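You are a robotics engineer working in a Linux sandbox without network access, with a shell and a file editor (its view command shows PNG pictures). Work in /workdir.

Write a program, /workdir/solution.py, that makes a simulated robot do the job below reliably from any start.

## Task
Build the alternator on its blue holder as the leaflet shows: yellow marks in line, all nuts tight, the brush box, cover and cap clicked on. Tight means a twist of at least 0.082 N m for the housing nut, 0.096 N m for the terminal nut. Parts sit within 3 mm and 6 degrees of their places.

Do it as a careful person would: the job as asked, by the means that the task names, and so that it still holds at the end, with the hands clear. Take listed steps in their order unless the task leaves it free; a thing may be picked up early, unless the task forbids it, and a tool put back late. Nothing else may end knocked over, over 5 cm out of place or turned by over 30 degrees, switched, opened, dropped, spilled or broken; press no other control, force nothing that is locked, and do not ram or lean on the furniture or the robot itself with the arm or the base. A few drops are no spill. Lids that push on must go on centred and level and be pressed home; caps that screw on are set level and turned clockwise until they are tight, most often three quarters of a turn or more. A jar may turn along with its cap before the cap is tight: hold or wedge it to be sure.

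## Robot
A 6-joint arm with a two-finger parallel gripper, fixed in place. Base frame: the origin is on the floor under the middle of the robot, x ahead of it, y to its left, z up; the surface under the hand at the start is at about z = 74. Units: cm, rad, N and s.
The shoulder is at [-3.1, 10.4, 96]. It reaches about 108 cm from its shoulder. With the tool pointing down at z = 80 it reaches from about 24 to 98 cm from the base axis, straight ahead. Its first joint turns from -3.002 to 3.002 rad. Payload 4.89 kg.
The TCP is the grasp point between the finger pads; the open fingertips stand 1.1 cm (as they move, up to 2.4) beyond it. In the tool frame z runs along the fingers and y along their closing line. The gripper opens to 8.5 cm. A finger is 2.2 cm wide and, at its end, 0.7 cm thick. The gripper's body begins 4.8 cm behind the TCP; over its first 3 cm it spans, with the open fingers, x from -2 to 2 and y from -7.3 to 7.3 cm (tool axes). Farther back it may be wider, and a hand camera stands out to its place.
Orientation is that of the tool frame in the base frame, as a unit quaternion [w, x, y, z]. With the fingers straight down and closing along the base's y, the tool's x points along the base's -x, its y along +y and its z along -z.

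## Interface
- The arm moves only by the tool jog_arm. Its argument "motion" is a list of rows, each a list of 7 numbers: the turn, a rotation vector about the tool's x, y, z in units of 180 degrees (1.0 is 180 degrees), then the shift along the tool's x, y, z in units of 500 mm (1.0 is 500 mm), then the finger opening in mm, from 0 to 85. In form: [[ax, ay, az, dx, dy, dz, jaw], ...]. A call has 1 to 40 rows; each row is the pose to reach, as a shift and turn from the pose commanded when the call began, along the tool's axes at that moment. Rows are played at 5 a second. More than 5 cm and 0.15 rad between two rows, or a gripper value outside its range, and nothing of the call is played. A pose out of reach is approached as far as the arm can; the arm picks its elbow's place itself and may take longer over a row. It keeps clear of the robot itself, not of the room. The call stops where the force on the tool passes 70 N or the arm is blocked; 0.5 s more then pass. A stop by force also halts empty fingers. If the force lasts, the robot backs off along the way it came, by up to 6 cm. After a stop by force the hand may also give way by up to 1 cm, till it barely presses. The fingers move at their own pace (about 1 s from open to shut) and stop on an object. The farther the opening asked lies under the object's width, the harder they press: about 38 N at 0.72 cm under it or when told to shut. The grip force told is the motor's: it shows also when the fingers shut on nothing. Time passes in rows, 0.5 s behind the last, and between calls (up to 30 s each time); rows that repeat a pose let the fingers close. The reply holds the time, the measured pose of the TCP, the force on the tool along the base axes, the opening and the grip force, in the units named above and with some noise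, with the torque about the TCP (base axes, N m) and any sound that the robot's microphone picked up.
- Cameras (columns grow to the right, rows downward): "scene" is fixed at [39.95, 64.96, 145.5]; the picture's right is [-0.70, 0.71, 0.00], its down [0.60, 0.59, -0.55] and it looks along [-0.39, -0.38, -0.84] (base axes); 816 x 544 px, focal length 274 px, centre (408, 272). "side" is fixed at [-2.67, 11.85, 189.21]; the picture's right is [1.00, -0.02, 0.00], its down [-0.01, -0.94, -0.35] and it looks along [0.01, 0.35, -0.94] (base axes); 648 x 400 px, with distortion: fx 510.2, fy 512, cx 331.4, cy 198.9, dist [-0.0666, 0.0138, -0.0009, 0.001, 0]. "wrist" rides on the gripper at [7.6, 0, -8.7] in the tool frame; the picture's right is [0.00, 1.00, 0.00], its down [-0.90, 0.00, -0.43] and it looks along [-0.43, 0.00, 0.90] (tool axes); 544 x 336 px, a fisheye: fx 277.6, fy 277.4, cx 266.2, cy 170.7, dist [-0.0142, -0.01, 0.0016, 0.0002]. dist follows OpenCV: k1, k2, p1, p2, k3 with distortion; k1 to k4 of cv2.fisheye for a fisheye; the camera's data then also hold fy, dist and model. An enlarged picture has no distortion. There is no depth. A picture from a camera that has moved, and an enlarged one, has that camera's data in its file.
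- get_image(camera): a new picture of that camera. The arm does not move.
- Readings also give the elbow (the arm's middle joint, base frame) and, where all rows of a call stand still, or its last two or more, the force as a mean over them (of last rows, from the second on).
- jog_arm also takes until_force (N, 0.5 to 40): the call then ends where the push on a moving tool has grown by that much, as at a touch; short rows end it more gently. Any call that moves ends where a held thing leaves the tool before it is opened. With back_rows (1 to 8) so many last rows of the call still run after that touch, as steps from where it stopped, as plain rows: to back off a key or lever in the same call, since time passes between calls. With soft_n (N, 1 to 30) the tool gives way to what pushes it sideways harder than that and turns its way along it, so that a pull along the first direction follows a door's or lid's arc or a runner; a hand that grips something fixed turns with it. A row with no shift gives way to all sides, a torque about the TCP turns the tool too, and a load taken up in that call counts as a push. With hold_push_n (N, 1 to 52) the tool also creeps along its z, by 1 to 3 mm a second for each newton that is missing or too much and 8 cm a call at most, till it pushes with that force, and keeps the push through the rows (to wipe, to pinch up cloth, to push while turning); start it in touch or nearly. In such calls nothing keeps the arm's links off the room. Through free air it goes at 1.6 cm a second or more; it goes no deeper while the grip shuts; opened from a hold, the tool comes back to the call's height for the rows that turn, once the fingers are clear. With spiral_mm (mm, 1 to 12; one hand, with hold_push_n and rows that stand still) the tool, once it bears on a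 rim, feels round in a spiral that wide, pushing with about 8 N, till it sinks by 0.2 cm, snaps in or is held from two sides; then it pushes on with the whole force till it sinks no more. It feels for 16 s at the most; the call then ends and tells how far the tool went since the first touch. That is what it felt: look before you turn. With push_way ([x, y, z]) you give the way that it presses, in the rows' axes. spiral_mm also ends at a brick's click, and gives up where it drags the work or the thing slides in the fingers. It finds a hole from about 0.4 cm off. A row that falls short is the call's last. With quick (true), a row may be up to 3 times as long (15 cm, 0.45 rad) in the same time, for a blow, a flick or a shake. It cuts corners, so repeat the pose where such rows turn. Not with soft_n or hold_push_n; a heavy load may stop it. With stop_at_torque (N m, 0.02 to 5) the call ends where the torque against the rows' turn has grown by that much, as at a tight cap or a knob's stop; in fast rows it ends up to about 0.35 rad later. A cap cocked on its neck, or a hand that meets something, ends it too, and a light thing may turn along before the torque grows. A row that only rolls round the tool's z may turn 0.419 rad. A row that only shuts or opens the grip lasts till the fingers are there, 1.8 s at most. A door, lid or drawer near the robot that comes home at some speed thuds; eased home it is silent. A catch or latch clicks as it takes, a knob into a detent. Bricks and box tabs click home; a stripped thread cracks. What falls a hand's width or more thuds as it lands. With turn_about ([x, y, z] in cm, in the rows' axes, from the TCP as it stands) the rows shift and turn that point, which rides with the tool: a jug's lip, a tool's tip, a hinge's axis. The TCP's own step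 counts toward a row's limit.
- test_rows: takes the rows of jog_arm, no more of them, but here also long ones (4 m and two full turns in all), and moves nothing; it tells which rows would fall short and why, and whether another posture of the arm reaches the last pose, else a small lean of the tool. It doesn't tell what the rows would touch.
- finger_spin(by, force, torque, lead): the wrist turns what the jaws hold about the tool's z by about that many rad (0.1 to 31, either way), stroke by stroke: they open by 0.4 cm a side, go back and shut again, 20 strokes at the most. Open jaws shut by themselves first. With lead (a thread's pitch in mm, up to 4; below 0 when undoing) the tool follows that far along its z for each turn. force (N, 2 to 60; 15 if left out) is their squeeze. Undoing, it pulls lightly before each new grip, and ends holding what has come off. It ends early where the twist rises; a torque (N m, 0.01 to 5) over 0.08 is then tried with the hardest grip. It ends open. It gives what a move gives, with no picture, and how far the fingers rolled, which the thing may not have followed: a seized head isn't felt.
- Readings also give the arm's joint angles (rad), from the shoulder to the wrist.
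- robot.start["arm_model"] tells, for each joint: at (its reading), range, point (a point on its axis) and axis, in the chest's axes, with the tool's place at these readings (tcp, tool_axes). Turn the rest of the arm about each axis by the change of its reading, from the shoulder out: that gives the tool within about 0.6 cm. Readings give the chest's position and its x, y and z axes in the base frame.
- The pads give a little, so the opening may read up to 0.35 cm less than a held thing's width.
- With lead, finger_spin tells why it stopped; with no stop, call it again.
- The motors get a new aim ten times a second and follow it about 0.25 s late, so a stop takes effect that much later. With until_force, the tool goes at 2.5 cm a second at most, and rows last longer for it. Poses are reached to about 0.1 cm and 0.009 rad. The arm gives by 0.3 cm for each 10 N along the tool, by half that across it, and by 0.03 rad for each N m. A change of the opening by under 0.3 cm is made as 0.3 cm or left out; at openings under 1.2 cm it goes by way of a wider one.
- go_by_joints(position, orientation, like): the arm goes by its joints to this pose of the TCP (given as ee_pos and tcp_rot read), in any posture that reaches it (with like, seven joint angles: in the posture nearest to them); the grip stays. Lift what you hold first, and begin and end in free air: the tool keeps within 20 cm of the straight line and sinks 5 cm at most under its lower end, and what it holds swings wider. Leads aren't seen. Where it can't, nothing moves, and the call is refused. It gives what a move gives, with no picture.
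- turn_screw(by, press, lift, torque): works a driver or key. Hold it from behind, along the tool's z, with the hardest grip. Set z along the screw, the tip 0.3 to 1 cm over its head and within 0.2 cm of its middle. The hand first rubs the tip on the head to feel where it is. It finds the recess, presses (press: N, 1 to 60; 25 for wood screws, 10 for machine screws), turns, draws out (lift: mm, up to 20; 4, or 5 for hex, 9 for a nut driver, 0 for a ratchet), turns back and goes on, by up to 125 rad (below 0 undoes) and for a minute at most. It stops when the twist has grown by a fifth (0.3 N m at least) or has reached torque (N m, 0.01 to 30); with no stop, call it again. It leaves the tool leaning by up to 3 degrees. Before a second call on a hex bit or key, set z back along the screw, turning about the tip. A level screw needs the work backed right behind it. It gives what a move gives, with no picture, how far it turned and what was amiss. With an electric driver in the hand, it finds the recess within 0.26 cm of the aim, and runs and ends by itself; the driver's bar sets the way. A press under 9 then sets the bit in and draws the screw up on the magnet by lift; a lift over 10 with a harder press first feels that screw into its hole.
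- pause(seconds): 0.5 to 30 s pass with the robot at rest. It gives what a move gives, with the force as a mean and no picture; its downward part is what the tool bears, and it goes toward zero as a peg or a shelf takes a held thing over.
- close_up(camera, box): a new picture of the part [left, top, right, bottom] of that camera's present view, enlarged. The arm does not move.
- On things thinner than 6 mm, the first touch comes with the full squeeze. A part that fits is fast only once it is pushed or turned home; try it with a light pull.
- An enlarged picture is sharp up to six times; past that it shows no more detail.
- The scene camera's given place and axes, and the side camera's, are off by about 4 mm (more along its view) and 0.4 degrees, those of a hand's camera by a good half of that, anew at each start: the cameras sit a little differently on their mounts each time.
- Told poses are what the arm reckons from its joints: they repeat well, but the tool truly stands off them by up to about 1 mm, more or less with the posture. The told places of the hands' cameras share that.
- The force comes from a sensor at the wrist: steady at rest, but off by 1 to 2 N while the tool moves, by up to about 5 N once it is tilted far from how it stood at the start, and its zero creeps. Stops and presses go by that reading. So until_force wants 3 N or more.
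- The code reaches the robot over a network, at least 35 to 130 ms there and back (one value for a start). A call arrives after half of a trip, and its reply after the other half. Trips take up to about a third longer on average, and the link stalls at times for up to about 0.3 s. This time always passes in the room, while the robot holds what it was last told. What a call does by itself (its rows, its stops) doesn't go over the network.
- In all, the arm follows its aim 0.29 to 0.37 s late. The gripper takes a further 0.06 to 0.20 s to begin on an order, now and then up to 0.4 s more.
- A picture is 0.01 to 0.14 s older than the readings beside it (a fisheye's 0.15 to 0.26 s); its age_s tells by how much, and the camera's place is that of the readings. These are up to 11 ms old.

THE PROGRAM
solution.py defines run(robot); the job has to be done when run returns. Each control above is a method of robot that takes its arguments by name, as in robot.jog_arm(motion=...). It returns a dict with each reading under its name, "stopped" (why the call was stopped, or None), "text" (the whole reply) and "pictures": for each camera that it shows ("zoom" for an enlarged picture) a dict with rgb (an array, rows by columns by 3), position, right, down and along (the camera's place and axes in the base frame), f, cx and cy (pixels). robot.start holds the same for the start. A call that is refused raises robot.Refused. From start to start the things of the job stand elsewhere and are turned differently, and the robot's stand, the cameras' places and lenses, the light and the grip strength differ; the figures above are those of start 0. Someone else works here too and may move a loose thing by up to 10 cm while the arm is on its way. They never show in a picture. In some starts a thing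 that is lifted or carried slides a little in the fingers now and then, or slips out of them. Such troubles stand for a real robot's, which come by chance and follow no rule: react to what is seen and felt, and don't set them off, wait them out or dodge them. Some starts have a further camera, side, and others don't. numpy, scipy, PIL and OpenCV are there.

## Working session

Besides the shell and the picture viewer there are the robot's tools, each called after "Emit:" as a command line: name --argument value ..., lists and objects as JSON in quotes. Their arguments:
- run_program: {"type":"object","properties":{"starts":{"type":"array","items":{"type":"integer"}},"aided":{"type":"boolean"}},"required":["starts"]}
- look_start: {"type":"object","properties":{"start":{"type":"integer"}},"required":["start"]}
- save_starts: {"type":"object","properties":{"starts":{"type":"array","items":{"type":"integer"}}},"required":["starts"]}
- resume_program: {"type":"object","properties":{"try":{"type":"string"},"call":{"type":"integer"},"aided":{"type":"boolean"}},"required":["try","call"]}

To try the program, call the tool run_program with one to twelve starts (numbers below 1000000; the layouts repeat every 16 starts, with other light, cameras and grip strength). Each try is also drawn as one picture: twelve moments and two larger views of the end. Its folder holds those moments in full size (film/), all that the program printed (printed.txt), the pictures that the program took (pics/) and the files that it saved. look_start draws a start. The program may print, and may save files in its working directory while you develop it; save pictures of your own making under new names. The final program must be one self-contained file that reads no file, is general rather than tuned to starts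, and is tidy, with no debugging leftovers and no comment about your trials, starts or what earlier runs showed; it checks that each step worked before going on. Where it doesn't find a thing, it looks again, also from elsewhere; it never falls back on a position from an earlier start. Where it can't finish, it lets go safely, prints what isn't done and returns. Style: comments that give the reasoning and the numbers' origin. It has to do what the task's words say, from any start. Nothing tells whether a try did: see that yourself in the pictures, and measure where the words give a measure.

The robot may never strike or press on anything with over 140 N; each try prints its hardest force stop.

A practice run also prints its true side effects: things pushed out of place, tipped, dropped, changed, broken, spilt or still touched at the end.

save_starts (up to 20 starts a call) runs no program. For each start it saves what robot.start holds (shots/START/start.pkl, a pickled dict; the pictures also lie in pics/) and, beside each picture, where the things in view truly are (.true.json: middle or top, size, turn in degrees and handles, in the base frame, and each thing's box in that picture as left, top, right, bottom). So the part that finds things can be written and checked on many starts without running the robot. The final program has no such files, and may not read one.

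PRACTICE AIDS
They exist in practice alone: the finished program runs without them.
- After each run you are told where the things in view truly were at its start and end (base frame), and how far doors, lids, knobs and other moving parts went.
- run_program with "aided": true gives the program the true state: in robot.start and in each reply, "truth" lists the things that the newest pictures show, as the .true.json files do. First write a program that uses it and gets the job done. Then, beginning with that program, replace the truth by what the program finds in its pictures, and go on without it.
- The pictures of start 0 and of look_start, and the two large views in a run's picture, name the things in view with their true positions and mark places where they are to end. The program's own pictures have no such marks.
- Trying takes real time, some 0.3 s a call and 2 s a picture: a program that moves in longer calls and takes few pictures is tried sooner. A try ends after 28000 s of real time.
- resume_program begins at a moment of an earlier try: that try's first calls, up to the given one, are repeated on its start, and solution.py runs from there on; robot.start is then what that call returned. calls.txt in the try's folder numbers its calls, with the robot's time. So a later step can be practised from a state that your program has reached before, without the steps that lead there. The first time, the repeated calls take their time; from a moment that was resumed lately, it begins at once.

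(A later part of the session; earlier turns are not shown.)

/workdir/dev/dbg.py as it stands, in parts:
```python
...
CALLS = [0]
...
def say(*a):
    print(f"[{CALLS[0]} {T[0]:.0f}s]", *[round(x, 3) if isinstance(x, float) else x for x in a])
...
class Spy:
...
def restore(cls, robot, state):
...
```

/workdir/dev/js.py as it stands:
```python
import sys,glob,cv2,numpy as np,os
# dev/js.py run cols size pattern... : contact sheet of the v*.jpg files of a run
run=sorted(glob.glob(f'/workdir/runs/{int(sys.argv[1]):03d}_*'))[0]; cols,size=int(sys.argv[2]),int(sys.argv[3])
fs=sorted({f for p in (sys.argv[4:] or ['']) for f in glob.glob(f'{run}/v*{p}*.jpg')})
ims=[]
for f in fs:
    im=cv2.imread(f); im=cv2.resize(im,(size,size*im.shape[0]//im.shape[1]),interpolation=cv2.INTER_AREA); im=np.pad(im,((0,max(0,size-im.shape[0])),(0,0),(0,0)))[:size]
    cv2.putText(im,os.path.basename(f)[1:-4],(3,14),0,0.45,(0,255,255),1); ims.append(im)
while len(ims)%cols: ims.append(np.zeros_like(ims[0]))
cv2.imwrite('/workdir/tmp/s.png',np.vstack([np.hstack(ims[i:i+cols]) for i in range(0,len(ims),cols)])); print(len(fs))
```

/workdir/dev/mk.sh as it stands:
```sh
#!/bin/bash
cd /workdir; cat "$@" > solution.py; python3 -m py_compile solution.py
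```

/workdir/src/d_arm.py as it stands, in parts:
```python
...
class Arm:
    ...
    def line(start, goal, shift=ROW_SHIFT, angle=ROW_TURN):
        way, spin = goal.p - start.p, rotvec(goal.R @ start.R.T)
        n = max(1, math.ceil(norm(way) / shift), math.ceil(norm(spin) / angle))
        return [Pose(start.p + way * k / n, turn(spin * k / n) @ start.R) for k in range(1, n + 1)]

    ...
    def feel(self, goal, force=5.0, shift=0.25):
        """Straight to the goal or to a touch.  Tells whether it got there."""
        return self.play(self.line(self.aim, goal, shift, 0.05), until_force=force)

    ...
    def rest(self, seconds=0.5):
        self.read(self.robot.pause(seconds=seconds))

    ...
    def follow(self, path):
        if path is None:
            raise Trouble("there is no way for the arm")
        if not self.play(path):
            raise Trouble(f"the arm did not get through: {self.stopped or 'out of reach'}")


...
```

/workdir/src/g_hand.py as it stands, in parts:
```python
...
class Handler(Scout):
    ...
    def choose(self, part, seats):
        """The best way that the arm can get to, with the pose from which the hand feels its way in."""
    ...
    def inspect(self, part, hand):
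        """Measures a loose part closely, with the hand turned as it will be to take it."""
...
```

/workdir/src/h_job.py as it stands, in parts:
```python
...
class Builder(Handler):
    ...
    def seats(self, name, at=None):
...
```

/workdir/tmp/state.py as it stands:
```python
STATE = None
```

```bash
cd /workdir; cat src/g_hand.py; cat dev/dbg.py dev/b.sh
```

```text
# ------------------------------------------------------------------------------------------
# Handling: taking a part, carrying it and setting it down
# ------------------------------------------------------------------------------------------

class Gone(Trouble):
    """The part is not where it was."""


class Choice:
    """One way to take a part."""

    def __init__(self, pose, grip, in_part, lean):
        self.pose, self.grip, self.in_part, self.lean = pose, grip, in_part, lean
        self.hand = pose @ in_part
        self.wide = round(grip.width + grip.spare, 1)


class Handler(Scout):
    def __init__(self, robot):
        super().__init__(robot)
        self.grip = self.in_camera = self.held_support = None

    def look_at(self, part, pose, margin):
        return self.eye.look(pose.out(part.middle), part.size + margin)

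    def on_stack(self, p):
        return norm((p - self.holder.pose.p)[:2]) < 7 and p[2] > self.bench + 0.5

    def foot(self, part):
        """Where a loose part stands: on the bench, unless it was left on the stack."""
        return part.pose.p if self.on_stack(part.pose.p) else part.pose.p * [1, 1, 0] + self.bench * UP

    def finished(self):
        """The room that the alternator will take up."""
        return np.vstack([SHAPES[name].columns(self.holder.pose.raised(SEATS[name][0]))
                          for name in ("drive end housing", "slip ring housing", "cover")])

    def choices(self, part, seats=None, columns=None):
        """The ways to take a part, best first.  With seats: only those, from above, that can build it in."""
        arm, found = self.arm, []
        columns = self.columns(but=part) if columns is None else columns
        loose = np.vstack([self.others] + [other.columns() for other in self.standing(part) if not other.built])
        grips, leans = GRIPS[part.name], (0.0, 0.2, -0.2, 0.4, -0.4, 0.6, -0.6, 0.85, -0.85)
        for grip in grips[:1] if seats else grips:
            # Of the part itself, its studs may be in the way; and knuckles and camera must clear the bench.
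            own = part.shape.columns(Pose())
            own = own[(own[:, 3] > grip.tips + 3) & (np.linalg.norm(own[:, :2] - grip.at, axis=1) > 1)]
            for yaw, lean in itertools.product(grip.yaws, leans[:1] if seats else leans):
                in_part, points = grip.hand(yaw, lean), hand_points(round(grip.width + grip.spare, 1))
                if gap(in_part.out(points), own) < 0.4 or in_part.out(points[points[:, 2] < -2])[:, 2].min() < 1.5:
                    continue
                if seats and not any(arm.reaches(seat @ in_part) and gap((seat @ in_part).out(points), loose) > 0.5
                                     for seat in seats):
                    continue
                for pose in part.alike():
                    choice = Choice(pose, grip, in_part, lean)
                    hand = choice.hand
                    # With its wrist nearer than 33 cm, the arm comes close to the robot's body.
                    cramped = max(0.0, 33 - arm.polar(hand.out([0, 0, -24.2]))[0])
                    if arm.reaches(hand) and arm.reaches(hand.raised(8)) and cramped < 4:
                        room = min(gap(hand.out(points), columns), 1.3)
                        if room > (0.45 if seats else 0.1):
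                            rolling = abs(arm.roll(hand) - arm.roll(arm.tool))
                            found.append((room - 0.1 * rolling - 1.2 * abs(lean) - 0.2 * cramped, choice))
        return [choice for _, choice in sorted(found, key=lambda entry: -entry[0])]

    def choose(self, part, seats):
        """The best way that the arm can get to, with the pose from which the hand feels its way in."""
        for choice in self.choices(part, seats)[:4 if seats else 12]:
            stage = self.drawn_back(choice.hand.raised(1.5), choice.wide)
            self.arm.jaw = choice.wide
            path = self.plan(stage, then=[choice.hand])
            if path:
                return choice, path
        return None, None

    def inspect(self, part, hand):
        """Measures a loose part closely, with the hand turned as it will be to take it."""
        arm = self.arm
        arm.jaw = WIDE_OPEN
        # Seen from nearly straight above, an error in height does not shift the part.
        distance = 3.5 + 1.2 * part.size + part.height - part.middle[2]
        turned = arm.rolled(hand.p, math.copysign(2.7, arm.roll(hand)), hand.R[:, 2])
        goals = [self.drawn_back(Pose(part.pose.out(part.middle), R) @ Pose((-aside, 0, -distance)))
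                 for R in (hand.R, turned.R) for aside in (6.5 - 0.5 * part.size, 1.0, -2.0)]
        near = sorted(goals, key=lambda goal: norm(goal.p - hand.p) > distance + 12)
        if not self.go_to_any(near):
            raise GiveUp(f"the arm cannot get to the {part.name}")
        arm.rest()
        view = self.look_at(part, part.pose, 1.5)
        score, pose = find(part.shape, view, self.foot(part), 1.5)
        note("look", part, pose, view, score)  #D
        if score < 0.5:
            part.missed.append(part.pose.p)
            raise Gone(f"the {part.name} is not where it was")
        part.pose = pose

    def take(self, part, seats=None):
        """Takes a part up.  Tells whether there was a way to."""
        arm = self.arm
        for _ in range(2):
            choice, _ = self.choose(part, seats)
            if not choice:
                return False
            self.inspect(part, choice.hand)
            choice, path = self.choose(part, seats)
            if not choice:
                return False
            if abs(arm.roll(choice.hand) - arm.roll(arm.tool)) < 0.6 or not seats:
                break
        grip, hand, stage = choice.grip, choice.hand, path[-1]
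        arm.follow(path)
        if not (arm.feel(hand.raised(1.5), 6.0, 0.5) if choice.lean else True) or not arm.feel(hand, 6.0, 0.45):
            arm.move(stage, 1.0)
            raise Trouble(f"the fingers touched something at the {part.name}")
        arm.fingers(grip.width - HARD_GRIP)
        say("gripped", part.name, arm.opening, arm.force, arm.tool.p - hand.p, "lean", choice.lean)  #D
        # The pads give a little; on nothing, the fingers would shut by all that was asked.
        if not -0.4 < arm.opening - grip.width < 0.25 + abs(choice.lean):
            arm.fingers(max(choice.wide, arm.opening + 0.6))
            arm.move(stage, 1.5)
            raise Trouble(f"the fingers did not get the {part.name}")
        view = self.look_at(part, choice.pose, 0.6)
        pose = fit(part.shape, choice.pose, [view], (0.04, 0.2, 0.04, 0.005, 0.005, 0.05), axes=arm.tool.R)
        note("grip", part, pose, view, support(part.shape, pose, view), arm.tool.inverse() @ choice.pose, arm.tool.inverse() @ pose)  #D
        self.held, self.grip = part, grip
        self.note_hold(pose, view)
        arm.follow(arm.line(arm.aim, hand.raised(1.5), 0.6) + arm.line(hand.raised(1.5), stage, 1.5))
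        return True

    def note_hold(self, pose, view):
        self.in_hand, self.in_camera = self.arm.tool.inverse() @ pose, view.camera.inverse() @ pose
        self.held_support = support(self.held.shape, pose, view)

    def check_hand(self):
        """Looks whether the held part has slid, and measures it anew if so."""
        shape, tool = self.held.shape, self.arm.tool
        view = self.look_at(self.held, tool @ self.in_hand, 1.0)
        pose = old = view.camera @ self.in_camera
        score = support(shape, pose, view)
        if score < 0.85 * self.held_support:
            # Between the pads it can only sink, shift along them and swing; a round grip may also turn.
            for sunk in np.arange(0.0, 1.7, 0.2):
                slid = fit(shape, old.raised(-sunk), [view], (0.08, 0.02, 0.2, 0.005, 0.04, 0.04), axes=tool.R)
                if support(shape, slid, view) > score + 0.03:
                    pose, score = slid, support(shape, slid, view)
        note("hand", self.held, pose, view, score, tool.inverse() @ old, tool.inverse() @ pose)  #D
        if score < 0.6 * self.held_support:
            raise Trouble(f"the {self.held.name} no longer sits as it did in the fingers")
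        self.note_hold(pose, view)

    def hand_for(self, seat):
        return seat @ self.in_hand.inverse()

    def depth(self, seat):
        """How far the held part still stands over a seat."""
        return (self.arm.tool @ self.in_hand).p[2] - seat.p[2]

    def let_go(self, spare=None):
        self.held.pose, self.held = self.arm.tool @ self.in_hand, None
        self.arm.fingers(self.grip.width + (spare or self.grip.spare))

    def withdraw(self):
        """Straight up, clear of everything."""
        self.arm.move(self.drawn_back(self.arm.aim.raised(1.5), self.arm.jaw), 1.5)

    def free_places(self, part):
        """Level poses on the bench within easy reach, with room all round, the nearest first."""
        arm = self.arm
        columns = np.vstack([self.columns(but=part), self.finished()])
        spots = self.spots[[42 < arm.polar(spot)[0] < 80 for spot in self.spots]]
        room = (cdist(spots[:, :2], columns[:, :2]) - columns[:, 2]).min(1) - min(part.size, 6.0)
        here = arm.tool @ self.in_hand
        for k in np.argsort(0.05 * np.linalg.norm(spots - here.p, axis=1) - np.minimum(room, 6.0))[:6]:
            swing = arm.polar(spots[k])[1] - arm.polar(here.p)[1]
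            for extra in (0.0, 0.8, -0.8):
                yield Pose.level([*spots[k, :2], self.bench], here.yaw + swing + extra)

    def set_down(self, seats=None):
        """Stands the held part on the bench, if possible so that it can be taken for those seats."""
        arm, part = self.arm, self.held
        for place in self.free_places(part):
            hand = self.hand_for(place)
            part.pose = place
            if arm.reaches(hand) and (not seats or self.choices(part, seats)) and self.go_to_any([hand.raised(3.0)]):
                arm.rest()
                with contextlib.suppress(Trouble):
                    self.check_hand()
                hand = self.hand_for(place)
                arm.move(hand.raised(1.6), 0.7)
                arm.feel(hand.raised(-0.5), 4.0, 0.2)
                say("set down", part.name, place.p, self.depth(place))  #D
                if self.depth(place) < 1.0:
                    self.let_go()
                    part.pose = Pose.level([*part.pose.p[:2], self.bench], part.pose.yaw)
                    return self.withdraw()
                arm.move(hand.raised(4.0), 1.0)
        raise GiveUp(f"there is no place to set the {part.name} down")

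    def shift(self, part, seats):
        """Brings a part from an awkward place to a free one."""
        if not self.take(part):
            raise GiveUp(f"the fingers cannot get at the {part.name}")
        self.set_down(seats)


import pickle, base64, zlib, time
np.set_printoptions(suppress=True, precision=3, linewidth=160)
CALLS = [0]
T = [0.0]
def say(*a):
    print(f"[{CALLS[0]} {T[0]:.0f}s]", *[round(x, 3) if isinstance(x, float) else x for x in a])
def note(tag, part, pose, view, score, a=None, b=None, quiet=False):
    extra = ""
    if a is not None:
        extra = f"d={b.p - a.p} r={rotvec(b.R @ a.R.T)}"
    if not quiet: say(tag, part.name, pose.p, round(pose.yaw, 3), f"tilt {pose.tilt:.3f} sup {score:.2f}", extra)
    im = view.rgb.copy()
    pts, _, _ = visible_edges(part.shape, pose, view)
    for u in view.project(pts):
        cv2.circle(im, (int(round(u[0] * 8)), int(round(u[1] * 8))), 8, (0, 255, 0), -1, cv2.LINE_AA, 3)
    name = f"v{CALLS[0]:04d}_{tag}_{part.name.replace(' ', '')}"
    cv2.imwrite(name + ".jpg", im[::-1, ::-1, ::-1])
    dump(name, view, pose=(pose.p, pose.R), part=part.name)
def dump(name, view, **kw):
    pickle.dump(dict(jpg=cv2.imencode(".png", view.rgb)[1], f=view.f, centre=view.centre, told=(view.told.p, view.told.R), camera=(view.camera.p, view.camera.R),
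                     tool=view.tool and (view.tool.p, view.tool.R), opening=view.opening, **kw), open(name + ".pk", "wb"))
def snap(w, tag, point, radius):
    v = w.eye.look(point, radius); cv2.imwrite(f"v{CALLS[0]:04d}_{tag}.jpg", v.rgb[::-1, ::-1, ::-1]); dump(f"v{CALLS[0]:04d}_{tag}", v); return v
class Spy:
    def __init__(self, robot):
        self._r, self.start, self.Refused = robot, robot.start, robot.Refused
    def __getattr__(self, name):
        f = getattr(self._r, name)
        def call(**kw):
            r = f(**kw); CALLS[0] += 1; T[0] = r.get("time", T[0]); self.last = r
            with open("trace.pk", "ab") as h: pickle.dump((CALLS[0], name, kw, {k: v for k, v in r.items() if k not in ("pictures", "truth")}), h)
            for line in r["text"].split("\n"):
                if "sound" in line.lower() or "hear" in line.lower(): say("SOUND", line)
            return r
        return call
def flat(o):
    if isinstance(o, Pose): return ("Pose", o.p.tolist(), o.R.tolist())
    if isinstance(o, np.ndarray): return ("arr", o.tolist(), o.shape)
    if isinstance(o, dict): return {k: flat(v) for k, v in o.items()}
    if isinstance(o, (list, tuple)): return [flat(v) for v in o]
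    if isinstance(o, np.floating): return float(o)
    return o
def unflat(o):
    if isinstance(o, tuple) and o and o[0] == "Pose": return Pose(o[1], o[2])
    if isinstance(o, tuple) and o and o[0] == "arr": return np.array(o[1]).reshape(o[2])
    if isinstance(o, dict): return {k: unflat(v) for k, v in o.items()}
    if isinstance(o, list): return [unflat(v) for v in o]
    return o
def checkpoint(w, tag):
    w.arm.rest()
    skip = ("robot", "arm", "eye", "parts", "holder", "held", "shape", "grip")
    own = lambda o: flat({k: v for k, v in vars(o).items() if k not in skip})
    state = dict(w=own(w), arm=own(w.arm), eye=own(w.eye), parts=[own(p) for p in w.parts], calls=CALLS[0], holder=own(w.holder),
                 held=w.parts.index(w.held) if w.held else None, grip=GRIPS[w.held.name].index(w.grip) if w.held else None)
    open(f"state_{CALLS[0]:04d}_{tag.replace(' ', '')}.txt", "w").write(repr(state))
def restore(cls, robot, state):
    state = unflat(state)
    w = cls.__new__(cls); w.__dict__.update(state["w"]); w.robot = robot
    w.arm = Arm.__new__(Arm); w.arm.__dict__.update(state["arm"]); w.arm.robot = robot
    w.eye = Eye.__new__(Eye); w.eye.__dict__.update(state["eye"]); w.eye.robot = robot; w.eye.arm = w.arm
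    def make(d):
        p = Part(d["name"]); p.__dict__.update(d); return p
    w.parts = [make(d) for d in state["parts"]]
    w.holder = w.parts.pop(state["holder"]) if isinstance(state["holder"], int) else make(state["holder"])
    w.held = None if state["held"] is None else w.parts[state["held"]]
    w.grip = w.held and GRIPS[w.held.name][state["grip"]]
    CALLS[0] = state["calls"]; w.arm.read(robot.start)
    return w
def st(w, tag, seat=None):
    a = w.arm
    say(tag, "depth %.3f" % w.depth(seat) if seat and w.held else "", "tips %.3f" % (a.tool.p[2] - tip_reach(a.opening) - w.bench), "F", a.force, "T", a.torque, "w", a.opening, a.stopped[:30], a.heard)
def B(w, name): return next(p for p in w.parts if p.name == name and p.built)
def true_of(robot, name):
    t = robot.get_image(camera="wrist").get("truth")
    t = t["things"] if isinstance(t, dict) else t
    return [(x["centre"], x.get("turn")) for x in t or [] if name in x["name"]]


#!/bin/bash
# dev/b.sh tail.py [state file]
cd /workdir; S=tmp/state.py; if [ -n "$2" ]; then (echo -n "STATE = "; cat $2; echo) > $S; else echo "STATE = None" > $S; fi
dev/mk.sh src/[a-y]_*.py dev/dbg.py $S $1; python3 -m py_compile solution.py
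```

```bash
cd /workdir; cat src/h_job.py
```

```text
# ------------------------------------------------------------------------------------------
# The job
# ------------------------------------------------------------------------------------------

SEATED = 0.22           # of the 3 mm that a part may be off
PITCH = 0.125
FLAT = PI / 3           # from one flat of a nut to the next
STUD_TIP = Shape(0.06, 0).ring(0.2, 0.0).wall(0.283, -1.2, -0.2).solid(0.283, -1.5, -0.1)
STUD_TOP, TERMINAL_TOP = 13.4, 18.47
NUT_PLAY = 0.8          # the fingers open this much wider than a nut, to pass its corners
TIGHT = {"housing nut": 0.082, "terminal nut": 0.096}       # N m, as the task asks
TWIST_MARGIN = 0.07     # a reading errs by 0.012 N m, and the thread's own friction is 0.01
SNUG = 0.09             # while the hand rolls, the reading's noise reaches 0.05


class Builder(Handler):
    def __init__(self, robot):
        super().__init__(robot)
        self.stack = None       # the frame in which the seats lie

    def part(self, name):
        """The loose part of that name that is nearest to the hand."""
        loose = [part for part in self.parts if part.name == name and not part.built]
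        return min(loose, key=lambda part: norm(part.pose.p - self.arm.tool.p) if part.pose else math.inf)

    def seats(self, name, at=None):
        height, place, yaws, _ = SEATS[name]
        at = place if at is None else at
        if yaws is None:
            # A nut is set on with the hand as far back as it may roll, for a long first stroke.
            p = self.stack.out([*at, height])
            return [Pose.level(p, hand_yaw(self.arm.rolled(p, self.sweep(at)[0])) - PI / 2)]
        return [self.stack @ Pose.level((*at, height), yaw) for yaw in yaws]

    def sweep(self, at):
        """How far the hand may roll either way at a nut."""
        way = TERMINAL - at
        if not 0.1 < norm(way) < 4.0:
            return -2.65, 2.65
        # Beside the terminal stud, only the hand's narrow side clears it, and by 30 degrees at most.
        p, yaw = self.stack.out([*at, 15.0]), self.stack.yaw + math.atan2(way[1], way[0])
        middle = min((self.arm.roll(hand_pose(p, yaw + flip)) for flip in (0, PI)), key=abs)
        return middle - FLAT / 2, middle + FLAT / 2

    def make_room(self):
        """Moves the parts aside that stand where the alternator will, or that it would hem in."""
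        finished = self.finished()
        for name in SEATS:
            for part in self.standing():
                if part.name == name != "drive end housing" and norm(part.pose.p - self.holder.pose.p) < 25:
                    seats = self.seats(name, STUDS[0] if name == "housing nut" else None)
                    own = part.columns()
                    near = (cdist(own[:, :2], finished[:, :2]) - own[:, 2:3] - finished[:, 2]).min()
                    # The hand that puts in the first parts needs 5 cm beside the housing, below the rotor's top.
                    if near < (5.0 if part.height > 8 else 1.0) or not self.choices(
                            part, seats, np.vstack([self.columns(but=part), finished])):
                        say("make room", name, near)  #D
                        self.persist(part, functools.partial(self.shift, part, seats))

    def persist(self, part, step):
        """Does a step, and after a trouble sorts things out and does it again."""
        for _ in range(6):
            try:
                if not part.pose:
                    self.search_for(part)
                return step()
            except Trouble as trouble:
                print(f"Trying again: {trouble}.")
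                self.recover(part, trouble)
        raise GiveUp(f"the {part.name} would not go in")

    def recover(self, part, trouble):
        arm = self.arm
        arm.rest(1.0)
        if self.held and arm.opening > self.grip.width - 0.5:
            self.put_back()
        elif self.held:
            self.let_go()
            part.pose = Pose.level([*part.pose.p[:2], self.bench], part.pose.yaw)
            self.withdraw()
            self.search_for(part)
        elif isinstance(trouble, Gone):
            self.search_for(part)
        else:
            arm.fingers(max(arm.jaw, arm.opening + NUT_PLAY * part.built))
            self.withdraw()

    def put_back(self):
        """Draws the held part off the stack, if it is there, and stands it on the bench."""
        arm = self.arm
        if self.on_stack(arm.tool.p):
            height, _, _, above = SEATS[self.held.name]
            arm.move(arm.aim.raised(max(0.0, above - self.depth(self.stack.raised(height)))), 1.0)
        self.set_down()

    def bring(self, part, seats):
        """Fetches a part and holds it over the handiest of its like seats."""
        arm, above = self.arm, SEATS[part.name][3]
        if not self.take(part, seats):
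            self.shift(part, seats)
            if not self.take(part, seats):
                raise GiveUp(f"the fingers cannot get at the {part.name}")
        loose = np.vstack([self.others] + [other.columns() for other in self.standing() if not other.built])

        def merit(seat):
            hand = self.hand_for(seat)
            return (arm.reaches(hand), min(gap(hand.out(hand_points(round(arm.opening + 1.5, 1))), loose), 1.5)
                    - 0.1 * abs(arm.roll(hand) - arm.roll(arm.tool)))

        seat = max(seats, key=merit)
        self.go(self.hand_for(seat).raised(above + 1.0))
        arm.rest()
        self.check_hand()
        arm.move(self.hand_for(seat).raised(above), 0.5)
        return seat

    def sight(self, seat, at, height):
        """Shifts a seat by as much as the stud under the held part stands off its place."""
        tip = Pose(self.stack.out([*at, height]))
        view = self.eye.look(tip.p - 0.5 * UP, 1.5)
        seen = fit(STUD_TIP, tip, [view], (0.15, 0.15, 0.01, 0, 0, 0))
        note("stud", type("P", (), dict(name="stud", shape=STUD_TIP)), seen, view, support(STUD_TIP, seen, view), tip, seen)  #D
        if support(STUD_TIP, seen, view) > 0.5 and norm(seen.p - tip.p) < 0.3:
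            seat = seat.shifted((seen.p - tip.p) * [1, 1, 0])
        self.arm.move(self.hand_for(seat).raised(height - self.stack.into(seat.p)[2] + 0.5), 0.5)
        return seat

    def lower(self, seat, short=0.0):
        """Lowers the held part until it rests, at most `short` over the seat."""
        arm = self.arm
        arm.feel(self.hand_for(seat).raised(-0.4), 6.0, 0.3)
        st(self, "lowered", seat)  #D
        if self.depth(seat) > short + SEATED:
            arm.press(10.0, spiral_mm=3)
            st(self, "spiral", seat)  #D
            arm.feel(arm.aim.raised(-self.depth(seat) - 0.4), 6.0, 0.3)
            st(self, "lowered", seat)  #D
        if self.depth(seat) > short + SEATED:
            raise Trouble(f"the {self.held.name} stopped {self.depth(seat):.1f} cm short of its seat")

    def push(self, part, seat, force):
        """Presses on the part's middle with the shut fingers.  Tells what was heard."""
        arm = self.arm
        top = max(z for x, y, _, z in part.shape.bulk if x == y == 0)
        hand = Pose(seat.p + (top + tip_reach(0)) * UP, hand_pose(seat.p, hand_yaw(arm.tool)).R)
        arm.move(hand.raised(2.0), 1.0)
        arm.fingers(0.0)
        arm.feel(hand.raised(-0.4), 4.0, 0.2)
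        arm.press(force, 8)
        st(self, "pushed"); say("   over seat", arm.tool.p[2] - hand.p[2], arm.heard)  #D
        heard = arm.heard
        arm.move(hand.raised(2.0), 1.0)
        return heard

    def measure(self, part, seat):
        """Looks at a part on the stack from two places.  Tells how well its outline then fits."""
        arm, views = self.arm, []
        self.withdraw()
        arm.jaw = WIDE_OPEN
        hand = hand_pose(seat.p + (part.height + 4.5 + 1.2 * part.size) * UP, hand_yaw(arm.tool))
        for back in (3, -5):
            self.go(self.drawn_back(hand.shifted(back * hand.R[:, 0])))
            arm.rest()
            views.append(self.look_at(part, seat, 1.2))
        # A fit that begins at the seat could latch on to the wrong edges of a part that stands high.
        poses = [fit(part.shape, seat.raised(high), views, (0.1, 0.1, 0.3, 0.02, 0.02, 0.03)) for high in (0, 0.3, 0.6, 0.9)]
        scores = [np.mean([support(part.shape, pose, view) for view in views]) for pose in poses]
        best = int(np.argmax(np.array(scores) + [0.05, 0, 0, 0]))
        pose = part.pose = poses[best]
        for k, view in enumerate(views): note(f"ver{k}", part, pose, view, support(part.shape, pose, view), quiet=True)  #D
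        say("CONFIRM", part.name, self.holder.pose.into(pose.p), "off", pose.p - seat.p, f"tilt {pose.tilt:.3f} yaw {wrap(pose.yaw - seat.yaw):.3f} sup", np.array(scores))  #D
        return scores[best]

    def confirm(self, part, seat):
        """Checks that a part sits within the 3 mm and 6 degrees allowed."""
        score, pose = self.measure(part, seat), part.pose
        if score < 0.25 or norm(pose.p - seat.p) > 0.3 or norm(rotvec(pose.R @ seat.R.T)) > 0.1:
            raise Trouble(f"the {part.name} does not sit right")
        part.built = True

    def lay(self, part):
        """A part that goes in by its weight."""
        seat = self.bring(part, self.seats(part.name))
        if part.name in ("rectifier", "bush"):
            seat = self.sight(seat, TERMINAL, TERMINAL_TOP)
        self.lower(seat)
        self.let_go()
        self.confirm(part, seat)
        if part.name == "slip ring housing":
            # It has a millimetre of play on the studs, and carries all that follows.
            self.stack = Pose.level([*part.pose.p[:2], self.bench], part.pose.yaw)

    def sink(self, part):
        """The large bearing: the fingers meet its seat's rim 0.75 cm before it is home."""
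        seat = self.bring(part, self.seats(part.name))
        self.lower(seat, 0.75)
        self.let_go(0.6)
        self.push(part, seat, 15.0)
        self.confirm(part, seat)

    def click(self, part):
        """A part that snaps on."""
        arm = self.arm
        seat = self.bring(part, self.seats(part.name))
        if part.name == "cap":
            seat = self.sight(seat, TERMINAL, TERMINAL_TOP)
        self.lower(seat, 0.5)
        clicked = "snap" in arm.heard
        arm.press(20.0, 8)
        st(self, "pressed", seat)  #D
        clicked |= "snap" in arm.heard
        arm.move(arm.aim.raised(0.03 * arm.force[2]))
        self.let_go(0.8)
        for force in (35.0, 50.0):
            clicked = clicked or "snap" in self.push(part, seat, force)
        if not clicked:
            raise Trouble(f"the {part.name} did not click")
        self.confirm(part, seat)

    def nut_hand(self, nut):
        """The hand on two of a nut's flats, rolled back as far as it may be."""
        grip = GRIPS[nut.name][0]
        hand = Pose.level(nut.pose.p, nut.pose.yaw) @ grip.hand(grip.yaws[0])
        low = self.sweep(nut.stud)[0] - 0.1
        return self.arm.rolled(hand.p, low + (self.arm.roll(hand) - low) % FLAT)

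    def get_onto(self, nut):
        """Lowers the open fingers round a nut on its stud."""
        hand = self.nut_hand(nut)
        self.arm.jaw = GRIPS[nut.name][0].width + NUT_PLAY
        self.go(self.drawn_back(hand, self.arm.jaw))
        if not self.arm.feel(hand, 6.0, 0.45):
            raise Trouble(f"the fingers touched something at the {nut.name}")

    def regrip(self, nut):
        width = GRIPS[nut.name][0].width
        if not self.arm.regrip(self.nut_hand(nut), width + NUT_PLAY, width - HARD_GRIP) or self.arm.opening < width - 0.4:
            raise Trouble(f"the fingers lost the {nut.name}")

    def turn_nut(self, nut, angle, **how):
        """One stroke, of that angle at most.  Tells whether it went all the way."""
        arm = self.arm
        start = arm.roll(arm.tool)
        through = arm.stroke(min(angle, self.sweep(nut.stud)[1] - arm.roll(arm.aim)), **how)
        z = nut.pose.p[2] - PITCH * (arm.roll(arm.tool) - start) / (2 * PI)
        nut.pose = Pose.level([*nut.pose.p[:2], max(z, self.bench + SEATS[nut.name][0])], hand_yaw(arm.tool) - PI / 2)
        say(f"  stroke {arm.roll(arm.tool) - start:.2f} z {z - self.bench:.3f} w {arm.opening} F", arm.force, "T", arm.torque[2], arm.stopped[:40], arm.heard)  #D
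        return through

    def start_nut(self, nut, stud):
        """Sets a nut on a stud and gives it a first turn, with a light push so that the thread takes."""
        top = TERMINAL_TOP if nut.name == "terminal nut" else STUD_TOP
        seat = self.sight(self.bring(nut, self.seats(nut.name, stud)), stud, top)
        # It slips over the stud's point and rests on the thread, 0.65 cm below the tip.
        self.lower(seat, top - 0.6 - SEATS[nut.name][0])
        nut.pose, nut.stud, nut.built, self.held = seat.raised(self.depth(seat)), stud, True, None
        self.turn_nut(nut, 2 * PI, hold_push_n=4.0)

    def run_down(self, nut):
        """Turns a nut until it bears on its seat."""
        arm, floor = self.arm, self.bench + SEATS[nut.name][0]
        if norm(arm.tool.p - self.nut_hand(nut).p) > 0.6:
            self.get_onto(nut)
        low, high = self.sweep(nut.stud)
        turns, bears = (nut.pose.p[2] - floor) / PITCH + 2, False
        for _ in range(math.ceil(turns * 2 * PI / (high - low))):
            self.regrip(nut)
            bears = not self.turn_nut(nut, 2 * PI, stop_at_torque=SNUG) and nut.pose.p[2] < floor + 0.2
            if bears:
                break
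        if not self.leave_nut(nut) or not bears:
            raise Trouble(f"the {nut.name} is not down yet")

    def leave_nut(self, nut):
        """Lets go of a nut and measures it.  Tells whether it is down on its seat."""
        axis, floor = nut.pose.p[:2], self.bench + SEATS[nut.name][0]
        self.arm.fingers(GRIPS[nut.name][0].width + NUT_PLAY)
        self.measure(nut, nut.pose)
        # The stud, as the nut was set on it, tells the axis better than these pictures do.
        nut.pose = Pose.level([*axis, max(floor, nut.pose.p[2] - 0.04)], nut.pose.yaw)
        return nut.pose.p[2] < floor + SEATED

    def tighten(self, nut):
        """Turns a nut on in small steps, until it stands the twist that makes it tight.  Tells how far it went."""
        arm, width, wanted = self.arm, GRIPS[nut.name][0].width, TIGHT[nut.name] + TWIST_MARGIN
        self.get_onto(nut)
        zero = 0.0
        for _ in range(3):
            arm.rest()
            zero += arm.torque[2] / 3
        arm.fingers(width - HARD_GRIP)
        twists, turned = [0.0], 0.0
        while turned < 2 * PI:
            if arm.roll(arm.aim) > self.sweep(nut.stud)[1] - 0.05:
                self.regrip(nut)
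            # On a nut that stands fast the twist grows by up to 0.8 N m a radian, so no step overshoots.
            step = max(0.05, 1.2 * (wanted - twists[-1]))
            self.turn_nut(nut, step)
            twists.append(arm.torque[2] - zero)
            turned += step
            # Where the flats have prised the fingers this far apart, they are about to slip over the corners.
            if min(twists[-2:]) > wanted or arm.opening > 1.1 * width and twists[-1] > wanted - TWIST_MARGIN / 2:
                say("tight", nut.name, zero, np.array(twists), turned)  #D
                nut.tight = True
                break
        if not self.leave_nut(nut) or not nut.tight:
            nut.tight = False
            raise Trouble(f"the {nut.name} is not tight yet")
        return turned

    def fasten(self, name, studs):
        """All the nuts of a kind are run down before any is made tight."""
        nuts = []
        for stud in studs:
            nut = self.part(name)
            self.persist(nut, functools.partial(self.start_nut, nut, stud))
            self.persist(nut, functools.partial(self.run_down, nut))
            nuts.append(nut)
            checkpoint(self, name)  #D
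        # A nut that still goes a good way draws the housing down, and may slacken those before it.
        for _ in range(3):
            turned = [self.persist(nut, functools.partial(self.tighten, nut)) for nut in nuts]
            if max(turned[1:], default=0.0) < 0.8:
                break

    def build(self):
        self.survey()
        self.stack, self.holder.built = self.holder.pose, True
        checkpoint(self, "survey")  #D
        self.make_room()
        self.assemble(SEATS)

    def assemble(self, names):
        for name in names:
            if name == "housing nut":
                self.fasten(name, [STUDS[k] for k in (0, 2, 1, 3)])     # crosswise
            elif name == "terminal nut":
                self.fasten(name, [TERMINAL])
            else:
                step = {"large bearing": self.sink, "brush box": self.click, "cover": self.click,
                        "cap": self.click}.get(name, self.lay)
                part = self.part(name)
                self.persist(part, functools.partial(step, part))
            print(f"Done: {name}.")
            checkpoint(self, name)  #D

    def undone(self):
        return [part.name + (" (not tight)" if part.built else "") for part in self.parts
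                if not part.built or part.name in TIGHT and not part.tight]

    def leave(self):
        """Sets down what the hand still holds, and takes the hand clear."""
        with contextlib.suppress(Trouble, GiveUp, self.robot.Refused):
            if self.held:
                self.put_back()
        with contextlib.suppress(Trouble, self.robot.Refused):
            if not self.held:
                self.arm.fingers(max(self.arm.jaw, self.arm.opening + 0.6))
            self.withdraw()
            self.arm.move(self.arm.aim.raised(5.0))


def run(robot):
    robot = Spy(robot)  #D
    builder = Builder(robot)
    try:
        builder.build()
        print("The alternator is built.")
    except (Trouble, GiveUp, robot.Refused) as reason:
        print(f"Stopped, as {reason}.  Not done: {', '.join(builder.undone())}.")
    builder.leave()
```

```bash
cd /workdir; cat dev/tr.py; grep -n -i -A12 "Done: stator" runs/025_start0/printed.txt | head -40;  grep -n -i -A12 "Done: stator" runs/025_start1/printed.txt | head -40; python3 dev/tr.py 025_start0 140 156; python3 dev/tr.py 025_start1 200 212; ls runs/025_start0 | grep -v "^v0\|^s0" 
```

```text
import pickle, sys, numpy as np
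def trace(run):
    out = []
    with open(f'/workdir/runs/{run}/trace.pk', 'rb') as h:
        while True:
            try: out.append(pickle.load(h))
            except EOFError: return out
if __name__ == '__main__':
    lo, hi = int(sys.argv[2]), int(sys.argv[3])
    for n, name, kw, r in trace(sys.argv[1]):
        if lo <= n <= hi:
            extra = [l for l in r['text'].split('\n') if not l.startswith(("time", "ee_pos", "tcp_rot", "ft_force", "mean force", "wrist_torque", "grip_width", "finger_force", "joint", "elbow", "chest", "picture", "truth"))]
            print(n, name, {k: (len(v) if k == 'motion' else v) for k, v in kw.items()}, r.get('time'), r.get('ee_pos'), 'F', r.get('mean force', r.get('ft_force')), 'T', r.get('wrist_torque'), 'w', r.get('grip_width'), 'j7', (r.get('joint angles') or [0])[-1], ' | '.join(extra)[:300] if name != 'close_up' else '')
35:Done: stator.
36-[144 233s] look rotor [-30.986  52.955  74.11 ] -0.0 tilt 0.000 sup 0.68 
37-[147 241s] gripped rotor 1.16 [ 0.26 -0.15 -0.05] [-0.024  0.015  0.01 ] lean 0.0
38-[148 241s] grip rotor [-31.003  52.94   74.09 ] 2.095 tilt 0.003 sup 0.65 d=[0.005 0.022 0.021] r=[-0.002 -0.002 -0.001]
39-Trying again: the arm did not get through: stopped in row 6: the held thing left the tool; the commanded pose is now the measured one.
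40-[161 252s] search rotor [-31.019  52.818  74.117]
41-[164 256s] look rotor [-31.058  52.917  74.119] -0.027 tilt 0.000 sup 0.65 
42-[167 264s] gripped rotor 0.32 [ 0.26  0.42 -0.51] [0.008 0.023 0.001] lean 0.0
43-Trying again: the fingers did not get the rotor.
44-[175 274s] look rotor [-32.127  52.333  74.065] 0.0 tilt 0.000 sup 0.09 
45-Trying again: the rotor is not where it was.
46-[185 279s] search rotor None
47-[192 289s] search rotor None
56:Done: stator.
57-[205 328s] look rotor [10.098 44.552 74.1  ] 0.0 tilt 0.000 sup 0.67 
58-[209 335s] gripped rotor 0.39 [-0.56 -0.06  0.42] [ 0.052 -0.002  0.   ] lean 0.0
59-Trying again: the fingers did not get the rotor.
60-[219 346s] look rotor [10.702 45.294 74.054] -0.0 tilt 0.000 sup 0.17 
61-Trying again: the rotor is not where it was.
62-[228 356s] search rotor None
63-[232 361s] search rotor None
64-[256 384s] search rotor None
65-[275 406s] search rotor None
66-Stopped, as the rotor was not found.  Not done: slip ring housing, cover, rectifier, rotor, regulator, bush, brush box, sleeve, small bearing, housing nut, housing nut, housing nut, housing nut, cap, terminal nut.
140 close_up {'camera': 'wrist', 'box': [182, 1, 346, 165]} None None F None T None w None j7 0 
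141 pause {'seconds': 0.5} 228.1 [2.42, 61.63, 94.61] F [0.32, -0.14, -0.44] T [0.03, 0.01, 0.01] w 8.53 j7 -0.161 
142 jog_arm {'motion': 16} 232.0 [-33.64, 56.15, 96.81] F [-0.11, -0.36, 0.01] T [0.03, -0.03, 0.0] w 8.53 j7 -0.239 
143 pause {'seconds': 0.5} 233.1 [-33.62, 56.16, 96.81] F [0.09, -0.14, -0.4] T [0.02, -0.01, 0.0] w 8.53 j7 -0.239 
144 close_up {'camera': 'wrist', 'box': [182, 13, 345, 175]} None None F None T None w None j7 0 
145 jog_arm {'motion': 6} 235.9 [-31.02, 52.93, 92.03] F [0.28, 0.16, -0.59] T [-0.1, 0.03, 0.01] w 3.19 j7 -0.124 
146 jog_arm {'motion': 13, 'until_force': 6.0} 239.2 [-31.01, 52.96, 86.49] F [0.2, -0.2, -0.3] T [0.04, 0.02, 0.02] w 3.19 j7 -0.124 
147 jog_arm {'motion': 2} 240.8 [-31.01, 52.97, 86.47] F [0.26, -0.15, -0.05] T [0.04, 0.02, 0.03] w 1.16 j7 -0.124 
148 close_up {'camera': 'wrist', 'box': [154, 113, 377, 335]} None None F None T None w None j7 0 
149 jog_arm {'motion': 6} 242.7 [-31.05, 52.91, 92.01] F [0.3, -0.4, -1.0] T [0.04, 0.01, -0.01] w 0.43 j7 -0.122 stopped in row 6: the held thing left the tool; the commanded pose is now the measured one
150 pause {'seconds': 1.0} 244.3 [-31.05, 52.91, 92.0] F [0.08, -0.08, -1.16] T [0.0, -0.02, -0.01] w 0.43 j7 -0.122 
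151 jog_arm {'motion': 2} 245.8 [-31.05, 52.91, 92.0] F [0.06, -0.09, -1.15] T [0.01, -0.03, -0.02] w 3.25 j7 -0.122 
152 jog_arm {'motion': 1} 246.7 [-31.04, 52.94, 93.51] F [0.0, 0.2, -1.2] T [-0.01, -0.01, -0.02] w 3.25 j7 -0.122 
153 test_rows {'motion': 16} None None F None T None w None j7 0 would fall short: row 14, 15, 16 (row 14: the arm would meet the robot's body; short by 1.4 cm and 0.017 rad; another posture of the arm reaches the last pose)
154 test_rows {'motion': 16} None None F None T None w None j7 0 would fall short: row 14, 15, 16 (row 14: the arm would meet the robot's body; short by 1.4 cm and 0.017 rad; another posture of the arm reaches the last pose)
155 test_rows {'motion': 18} None None F None T None w None j7 0 would fall short: row 16, 17, 18 (row 16: the arm would meet the robot's body; short by 0.5 cm and 0.0 rad; another posture of the arm reaches the last pose)
156 test_rows {'motion': 17} None None F None T None w None j7 0 would fall short: row 15, 16, 17 (row 15: the arm would meet the robot's body; short by 1.8 cm and 0.0 rad; another posture of the arm reaches the last pose)
200 pause {'seconds': 0.5} 321.9 [52.4, 49.04, 94.79] F [-0.12, -1.02, 0.47] T [0.17, -0.06, 0.01] w 8.48 j7 -0.173 
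201 test_rows {'motion': 19} None None F None T None w None j7 0 every row is in reach
202 test_rows {'motion': 17} None None F None T None w None j7 0 every row is in reach
203 jog_arm {'motion': 18} 326.4 [11.47, 48.49, 96.76] F [-0.18, -0.15, 0.03] T [0.0, 0.02, 0.01] w 8.48 j7 -0.07 
204 pause {'seconds': 0.5} 327.5 [11.47, 48.49, 96.76] F [0.36, 0.24, 0.0] T [0.01, 0.04, 0.01] w 8.48 j7 -0.07 
205 close_up {'camera': 'wrist', 'box': [185, 13, 347, 175]} None None F None T None w None j7 0 
206 test_rows {'motion': 6} None None F None T None w None j7 0 every row is in reach
207 jog_arm {'motion': 6} 330.4 [10.14, 44.52, 91.99] F [0.32, -0.15, -0.06] T [0.03, 0.04, 0.0] w 3.19 j7 -0.138 
208 jog_arm {'motion': 13, 'until_force': 6.0} 333.7 [10.15, 44.55, 86.45] F [-0.5, 0.3, 0.6] T [-0.03, -0.07, 0.0] w 3.19 j7 -0.136 
209 jog_arm {'motion': 2} 335.2 [10.15, 44.55, 86.45] F [-0.56, -0.06, 0.42] T [0.01, -0.09, -0.01] w 0.39 j7 -0.136 
210 jog_arm {'motion': 2} 336.7 [10.15, 44.55, 86.45] F [-0.6, -0.06, 0.44] T [-0.01, -0.07, 0.0] w 3.19 j7 -0.136 
211 jog_arm {'motion': 4} 338.2 [10.08, 44.54, 91.94] F [0.4, 0.1, -0.6] T [0.0, 0.07, 0.02] w 3.19 j7 -0.136 
212 pause {'seconds': 1.0} 339.8 [10.09, 44.55, 91.92] F [0.44, 0.18, -0.66] T [-0.01, 0.04, 0.02] w 3.19 j7 -0.136 
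calls.txt
film
film.png
pics
printed.txt
solution.py
state_0049_survey.txt
state_0090_driveendhousing.txt
state_0117_largebearing.txt
state_0141_stator.txt
trace.pk
```

```bash
cd /workdir; ls runs/025_start1 | grep state; cat > dev/r3.py <<'EOF'
def run(robot):
    robot = Spy(robot)
    w = restore(Builder, robot, STATE)
    arm = w.arm
    part = w.part("rotor"); seats = w.seats("rotor")
    choice, _ = w.choose(part, seats)
    w.inspect(part, choice.hand)
    choice, path = w.choose(part, seats)
    def show(tag):
        r = robot.get_image(camera="wrist")
        t = r.get("truth"); t = t["things"] if isinstance(t, dict) else t
        say(tag, arm.tool.p, arm.force, [x for x in t or [] if "rotor" in x["name"]])
        cv2.imwrite(f"v{CALLS[0]:04d}_{tag}.jpg", r["pictures"]["wrist"]["rgb"][::-1, ::-1, ::-1])
    show("a")
    arm.follow(path[:len(path)//2]); show("b")
    arm.follow(path[len(path)//2:]); show("c")
    for pose in arm.line(arm.aim, choice.hand, 0.9):
        arm.feel(pose, 6.0, 0.45); show("d")
    for k in range(3):
        arm.rest(); show("e")
EOF
dev/b.sh dev/r3.py runs/025_start1/state_0200_stator.txt
```

```text
state_0037_survey.txt
state_0115_driveendhousing.txt
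state_0178_largebearing.txt
state_0200_stator.txt
```

Emit:
resume_program --try "025_start1" --call 200 --aided true

```text
start 1: the program ran to its end; ended at 343 s after 31 calls; force stops 0; side effects: none; picture: runs/026_start1/film.png
truly, at the start (base frame, cm): drive end housing middle [26.1, 37.8, 78.9], turned -61.0 degrees; large bearing middle [77.8, 34.5, 74.5], turned 165.0 degrees; wound stator middle [26.2, 65.4, 76.2], turned -69.0 degrees; small rotor middle [41.7, 55.2, 80.9], turned -100.0 degrees; small bearing middle [46.7, 13.6, 74.4], turned 80.0 degrees; bearing sleeve middle [35.5, 44.7, 74.5], turned 162.0 degrees; slip ring housing middle [2.7, 60.9, 79.0], turned -108.0 degrees; small rectifier middle [65.0, 36.6, 75.0], turned 162.0 degrees; blue regulator middle [52.9, 57.1, 75.0], turned -38.0 degrees; terminal bush middle [60.9, 19.6, 75.2], turned -132.0 degrees; housing nut middle [60.1, 25.6, 74.5], turned 150.0 degrees; housing nut middle [89.8, 18.7, 74.5], turned -126.0 degrees; housing nut middle [33.8, 29.0, 74.5], turned 71.0 degrees; housing nut middle [66.9, 26.5, 74.5], turned -65.0 degrees; brush box middle [46.8, 33.3, 75.0], turned 112.0 degrees; end cover middle [75.9, 17.7, 76.3], turned 38.0 degrees
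truly, at the end (base frame, cm): drive end housing middle [49.1, 45.2, 82.5], turned -45.0 degrees; large bearing middle [49.0, 45.4, 78.6], turned 143.0 degrees; wound stator middle [48.9, 45.4, 81.8], turned -98.0 degrees; small rotor middle [14.8, 49.2, 77.9], turned -58.0 degrees; small bearing middle [46.7, 13.6, 74.4], turned 80.0 degrees; bearing sleeve middle [35.5, 44.7, 74.5], turned 162.0 degrees; slip ring housing middle [2.7, 60.9, 79.0], turned -108.0 degrees; small rectifier middle [65.0, 36.6, 75.0], turned 162.0 degrees; blue regulator middle [33.4, 55.2, 75.0], turned -20.0 degrees; terminal bush middle [60.9, 19.6, 75.2], turned -132.0 degrees; housing nut middle [60.1, 25.6, 74.5], turned 150.0 degrees; housing nut middle [89.8, 18.7, 74.5], turned -126.0 degrees; housing nut middle [33.8, 29.0, 74.5], turned 71.0 degrees; housing nut middle [66.9, 26.5, 74.5], turned -65.0 degrees; brush box middle [46.8, 33.3, 75.0], turned 112.0 degrees; end cover middle [75.9, 17.7, 76.3], turned 38.0 degrees
[205 328s] look rotor [10.108 44.529 74.091] 0.023 tilt 0.000 sup 0.68 
[207 328s] a [11.45 48.48 96.75] [0.36 0.24 0.  ] [{'name': 'small rotor', 'centre': [10.1, 44.5, 80.9], 'size': [7.5, 7.5, 13.8], 'yaw': -71.0, 'tilt': 0, 'foot_top_z': [74.0, 87.8]}]
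[209 330s] b [10.8  46.51 91.97] [ 0.5 -0.1  0. ] [{'name': 'small rotor', 'centre': [14.8, 49.2, 77.9], 'size': [7.5, 7.5, 13.8], 'yaw': -58.0, 'tilt': 61, 'foot_top_z': [70.1, 85.6]}]
[211 331s] c [10.14 44.53 91.97] [ 0.27  0.06 -0.2 ] [{'name': 'small rotor', 'centre': [14.8, 49.2, 77.9], 'size': [7.5, 7.5, 13.8], 'yaw': -58.0, 'tilt': 61, 'foot_top_z': [70.1, 85.6]}]
[213 332s] d [10.15 44.55 91.15] [ 0.3 -0.5  0.2] [{'name': 'small rotor', 'centre': [14.8, 49.2, 77.9], 'size': [7.5, 7.5, 13.8], 'yaw': -58.0, 'tilt': 61, 'foot_top_z': [70.1, 85.6]}]
[215 334s] d [10.14 44.54 90.36] [-0.5  0.   0.6] [{'name': 'small rotor', 'centre': [14.8, 49.2, 77.9], 'size': [7.5, 7.5, 13.8], 'yaw': -58.0, 'tilt': 61, 'foot_top_z': [70.1, 85.6]}]
[217 335s] d [10.13 44.55 89.65] [ 0.2 -0.1  0.6] [{'name': 'small rotor', 'centre': [14.8, 49.2, 77.9], 'size': [7.5, 7.5, 13.8], 'yaw': -58.0, 'tilt': 61, 'foot_top_z': [70.1, 85.6]}]
[219 336s] d [10.15 44.56 88.85] [-0.5  0.5  0.2] [{'name': 'small rotor', 'centre': [14.8, 49.2, 77.9], 'size': [7.5, 7.5, 13.8], 'yaw': -58.0, 'tilt': 61, 'foot_top_z': [70.1, 85.6]}]
[221 337s] d [10.05 44.59 87.99] [0.6 0.2 0.4] [{'name': 'small rotor', 'centre': [14.8, 49.2, 77.9], 'size': [7.5, 7.5, 13.8], 'yaw': -58.0, 'tilt': 61, 'foot_top_z': [70.1, 85.6]}]
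[223 338s] d [10.08 44.56 87.21] [-0.3  0.3  0.1] [{'name': 'small rotor', 'centre': [14.8, 49.2, 77.9], 'size': [7.5, 7.5, 13.8], 'yaw': -58.0, 'tilt': 61, 'foot_top_z': [70.1, 85.6]}]
[225 340s] d [10.07 44.57 86.49] [ 0.1 -0.2  0.6] [{'name': 'small rotor', 'centre': [14.8, 49.2, 77.9], 'size': [7.5, 7.5, 13.8], 'yaw': -58.0, 'tilt': 61, 'foot_top_z': [70.1, 85.6]}]
[227 341s] e [10.07 44.56 86.49] [ 0.   -0.04  0.68] [{'name': 'small rotor', 'centre': [14.8, 49.2, 77.9], 'size': [7.5, 7.5, 13.8], 'yaw': -58.0, 'tilt': 61, 'foot_top_z': [70.1, 85.6]}]
[229 342s] e [10.07 44.56 86.49] [-0.03 -0.02  0.67] [{'name': 'small rotor', 'centre': [14.8, 49.2, 77.9], 'size': [7.5, 7.5, 13.8], 'yaw': -58.0, 'tilt': 61, 'foot_top_z': [70.1, 85.6]}]
[231 343s] e [10.07 44.56 86.49] [ 0.   -0.03  0.71] [{'name': 'small rotor', 'centre': [14.8, 49.2, 77.9], 'size': [7.5, 7.5, 13.8], 'yaw': -58.0, 'tilt': 61, 'foot_top_z': [70.1, 85.6]}]
```

```bash
cd /workdir; ls runs/026_start1; python3 dev/js.py 026 2 700 "v0207*" "v0209*" "v0211*" "v0225*"
```

```text
calls.txt
film
film.png
pics
printed.txt
solution.py
trace.pk
v0205_look_rotor.jpg
v0205_look_rotor.pk
v0207_a.jpg
v0209_b.jpg
v0211_c.jpg
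v0213_d.jpg
v0215_d.jpg
v0217_d.jpg
v0219_d.jpg
v0221_d.jpg
v0223_d.jpg
v0225_d.jpg
v0227_e.jpg
v0229_e.jpg
v0231_e.jpgTraceback (most recent call last):
  File "/workdir/dev/js.py", line 10, in <module>
    cv2.imwrite('/workdir/tmp/s.png',np.vstack([np.hstack(ims[i:i+cols]) for i in range(0,len(ims),cols)])); print(len(fs))
                                     ~~~~~~~~~^^^^^^^^^^^^^^^^^^^^^^^^^^^^^^^^^^^^^^^^^^^^^^^^^^^^^^^^^^^^
    return _nx.concatenate(arrs, 0, dtype=dtype, casting=casting)
           ~~~~~~~~~~~~~~~^^^^^^^^^^^^^^^^^^^^^^^^^^^^^^^^^^^^^^^
ValueError: need at least one array to concatenate
```

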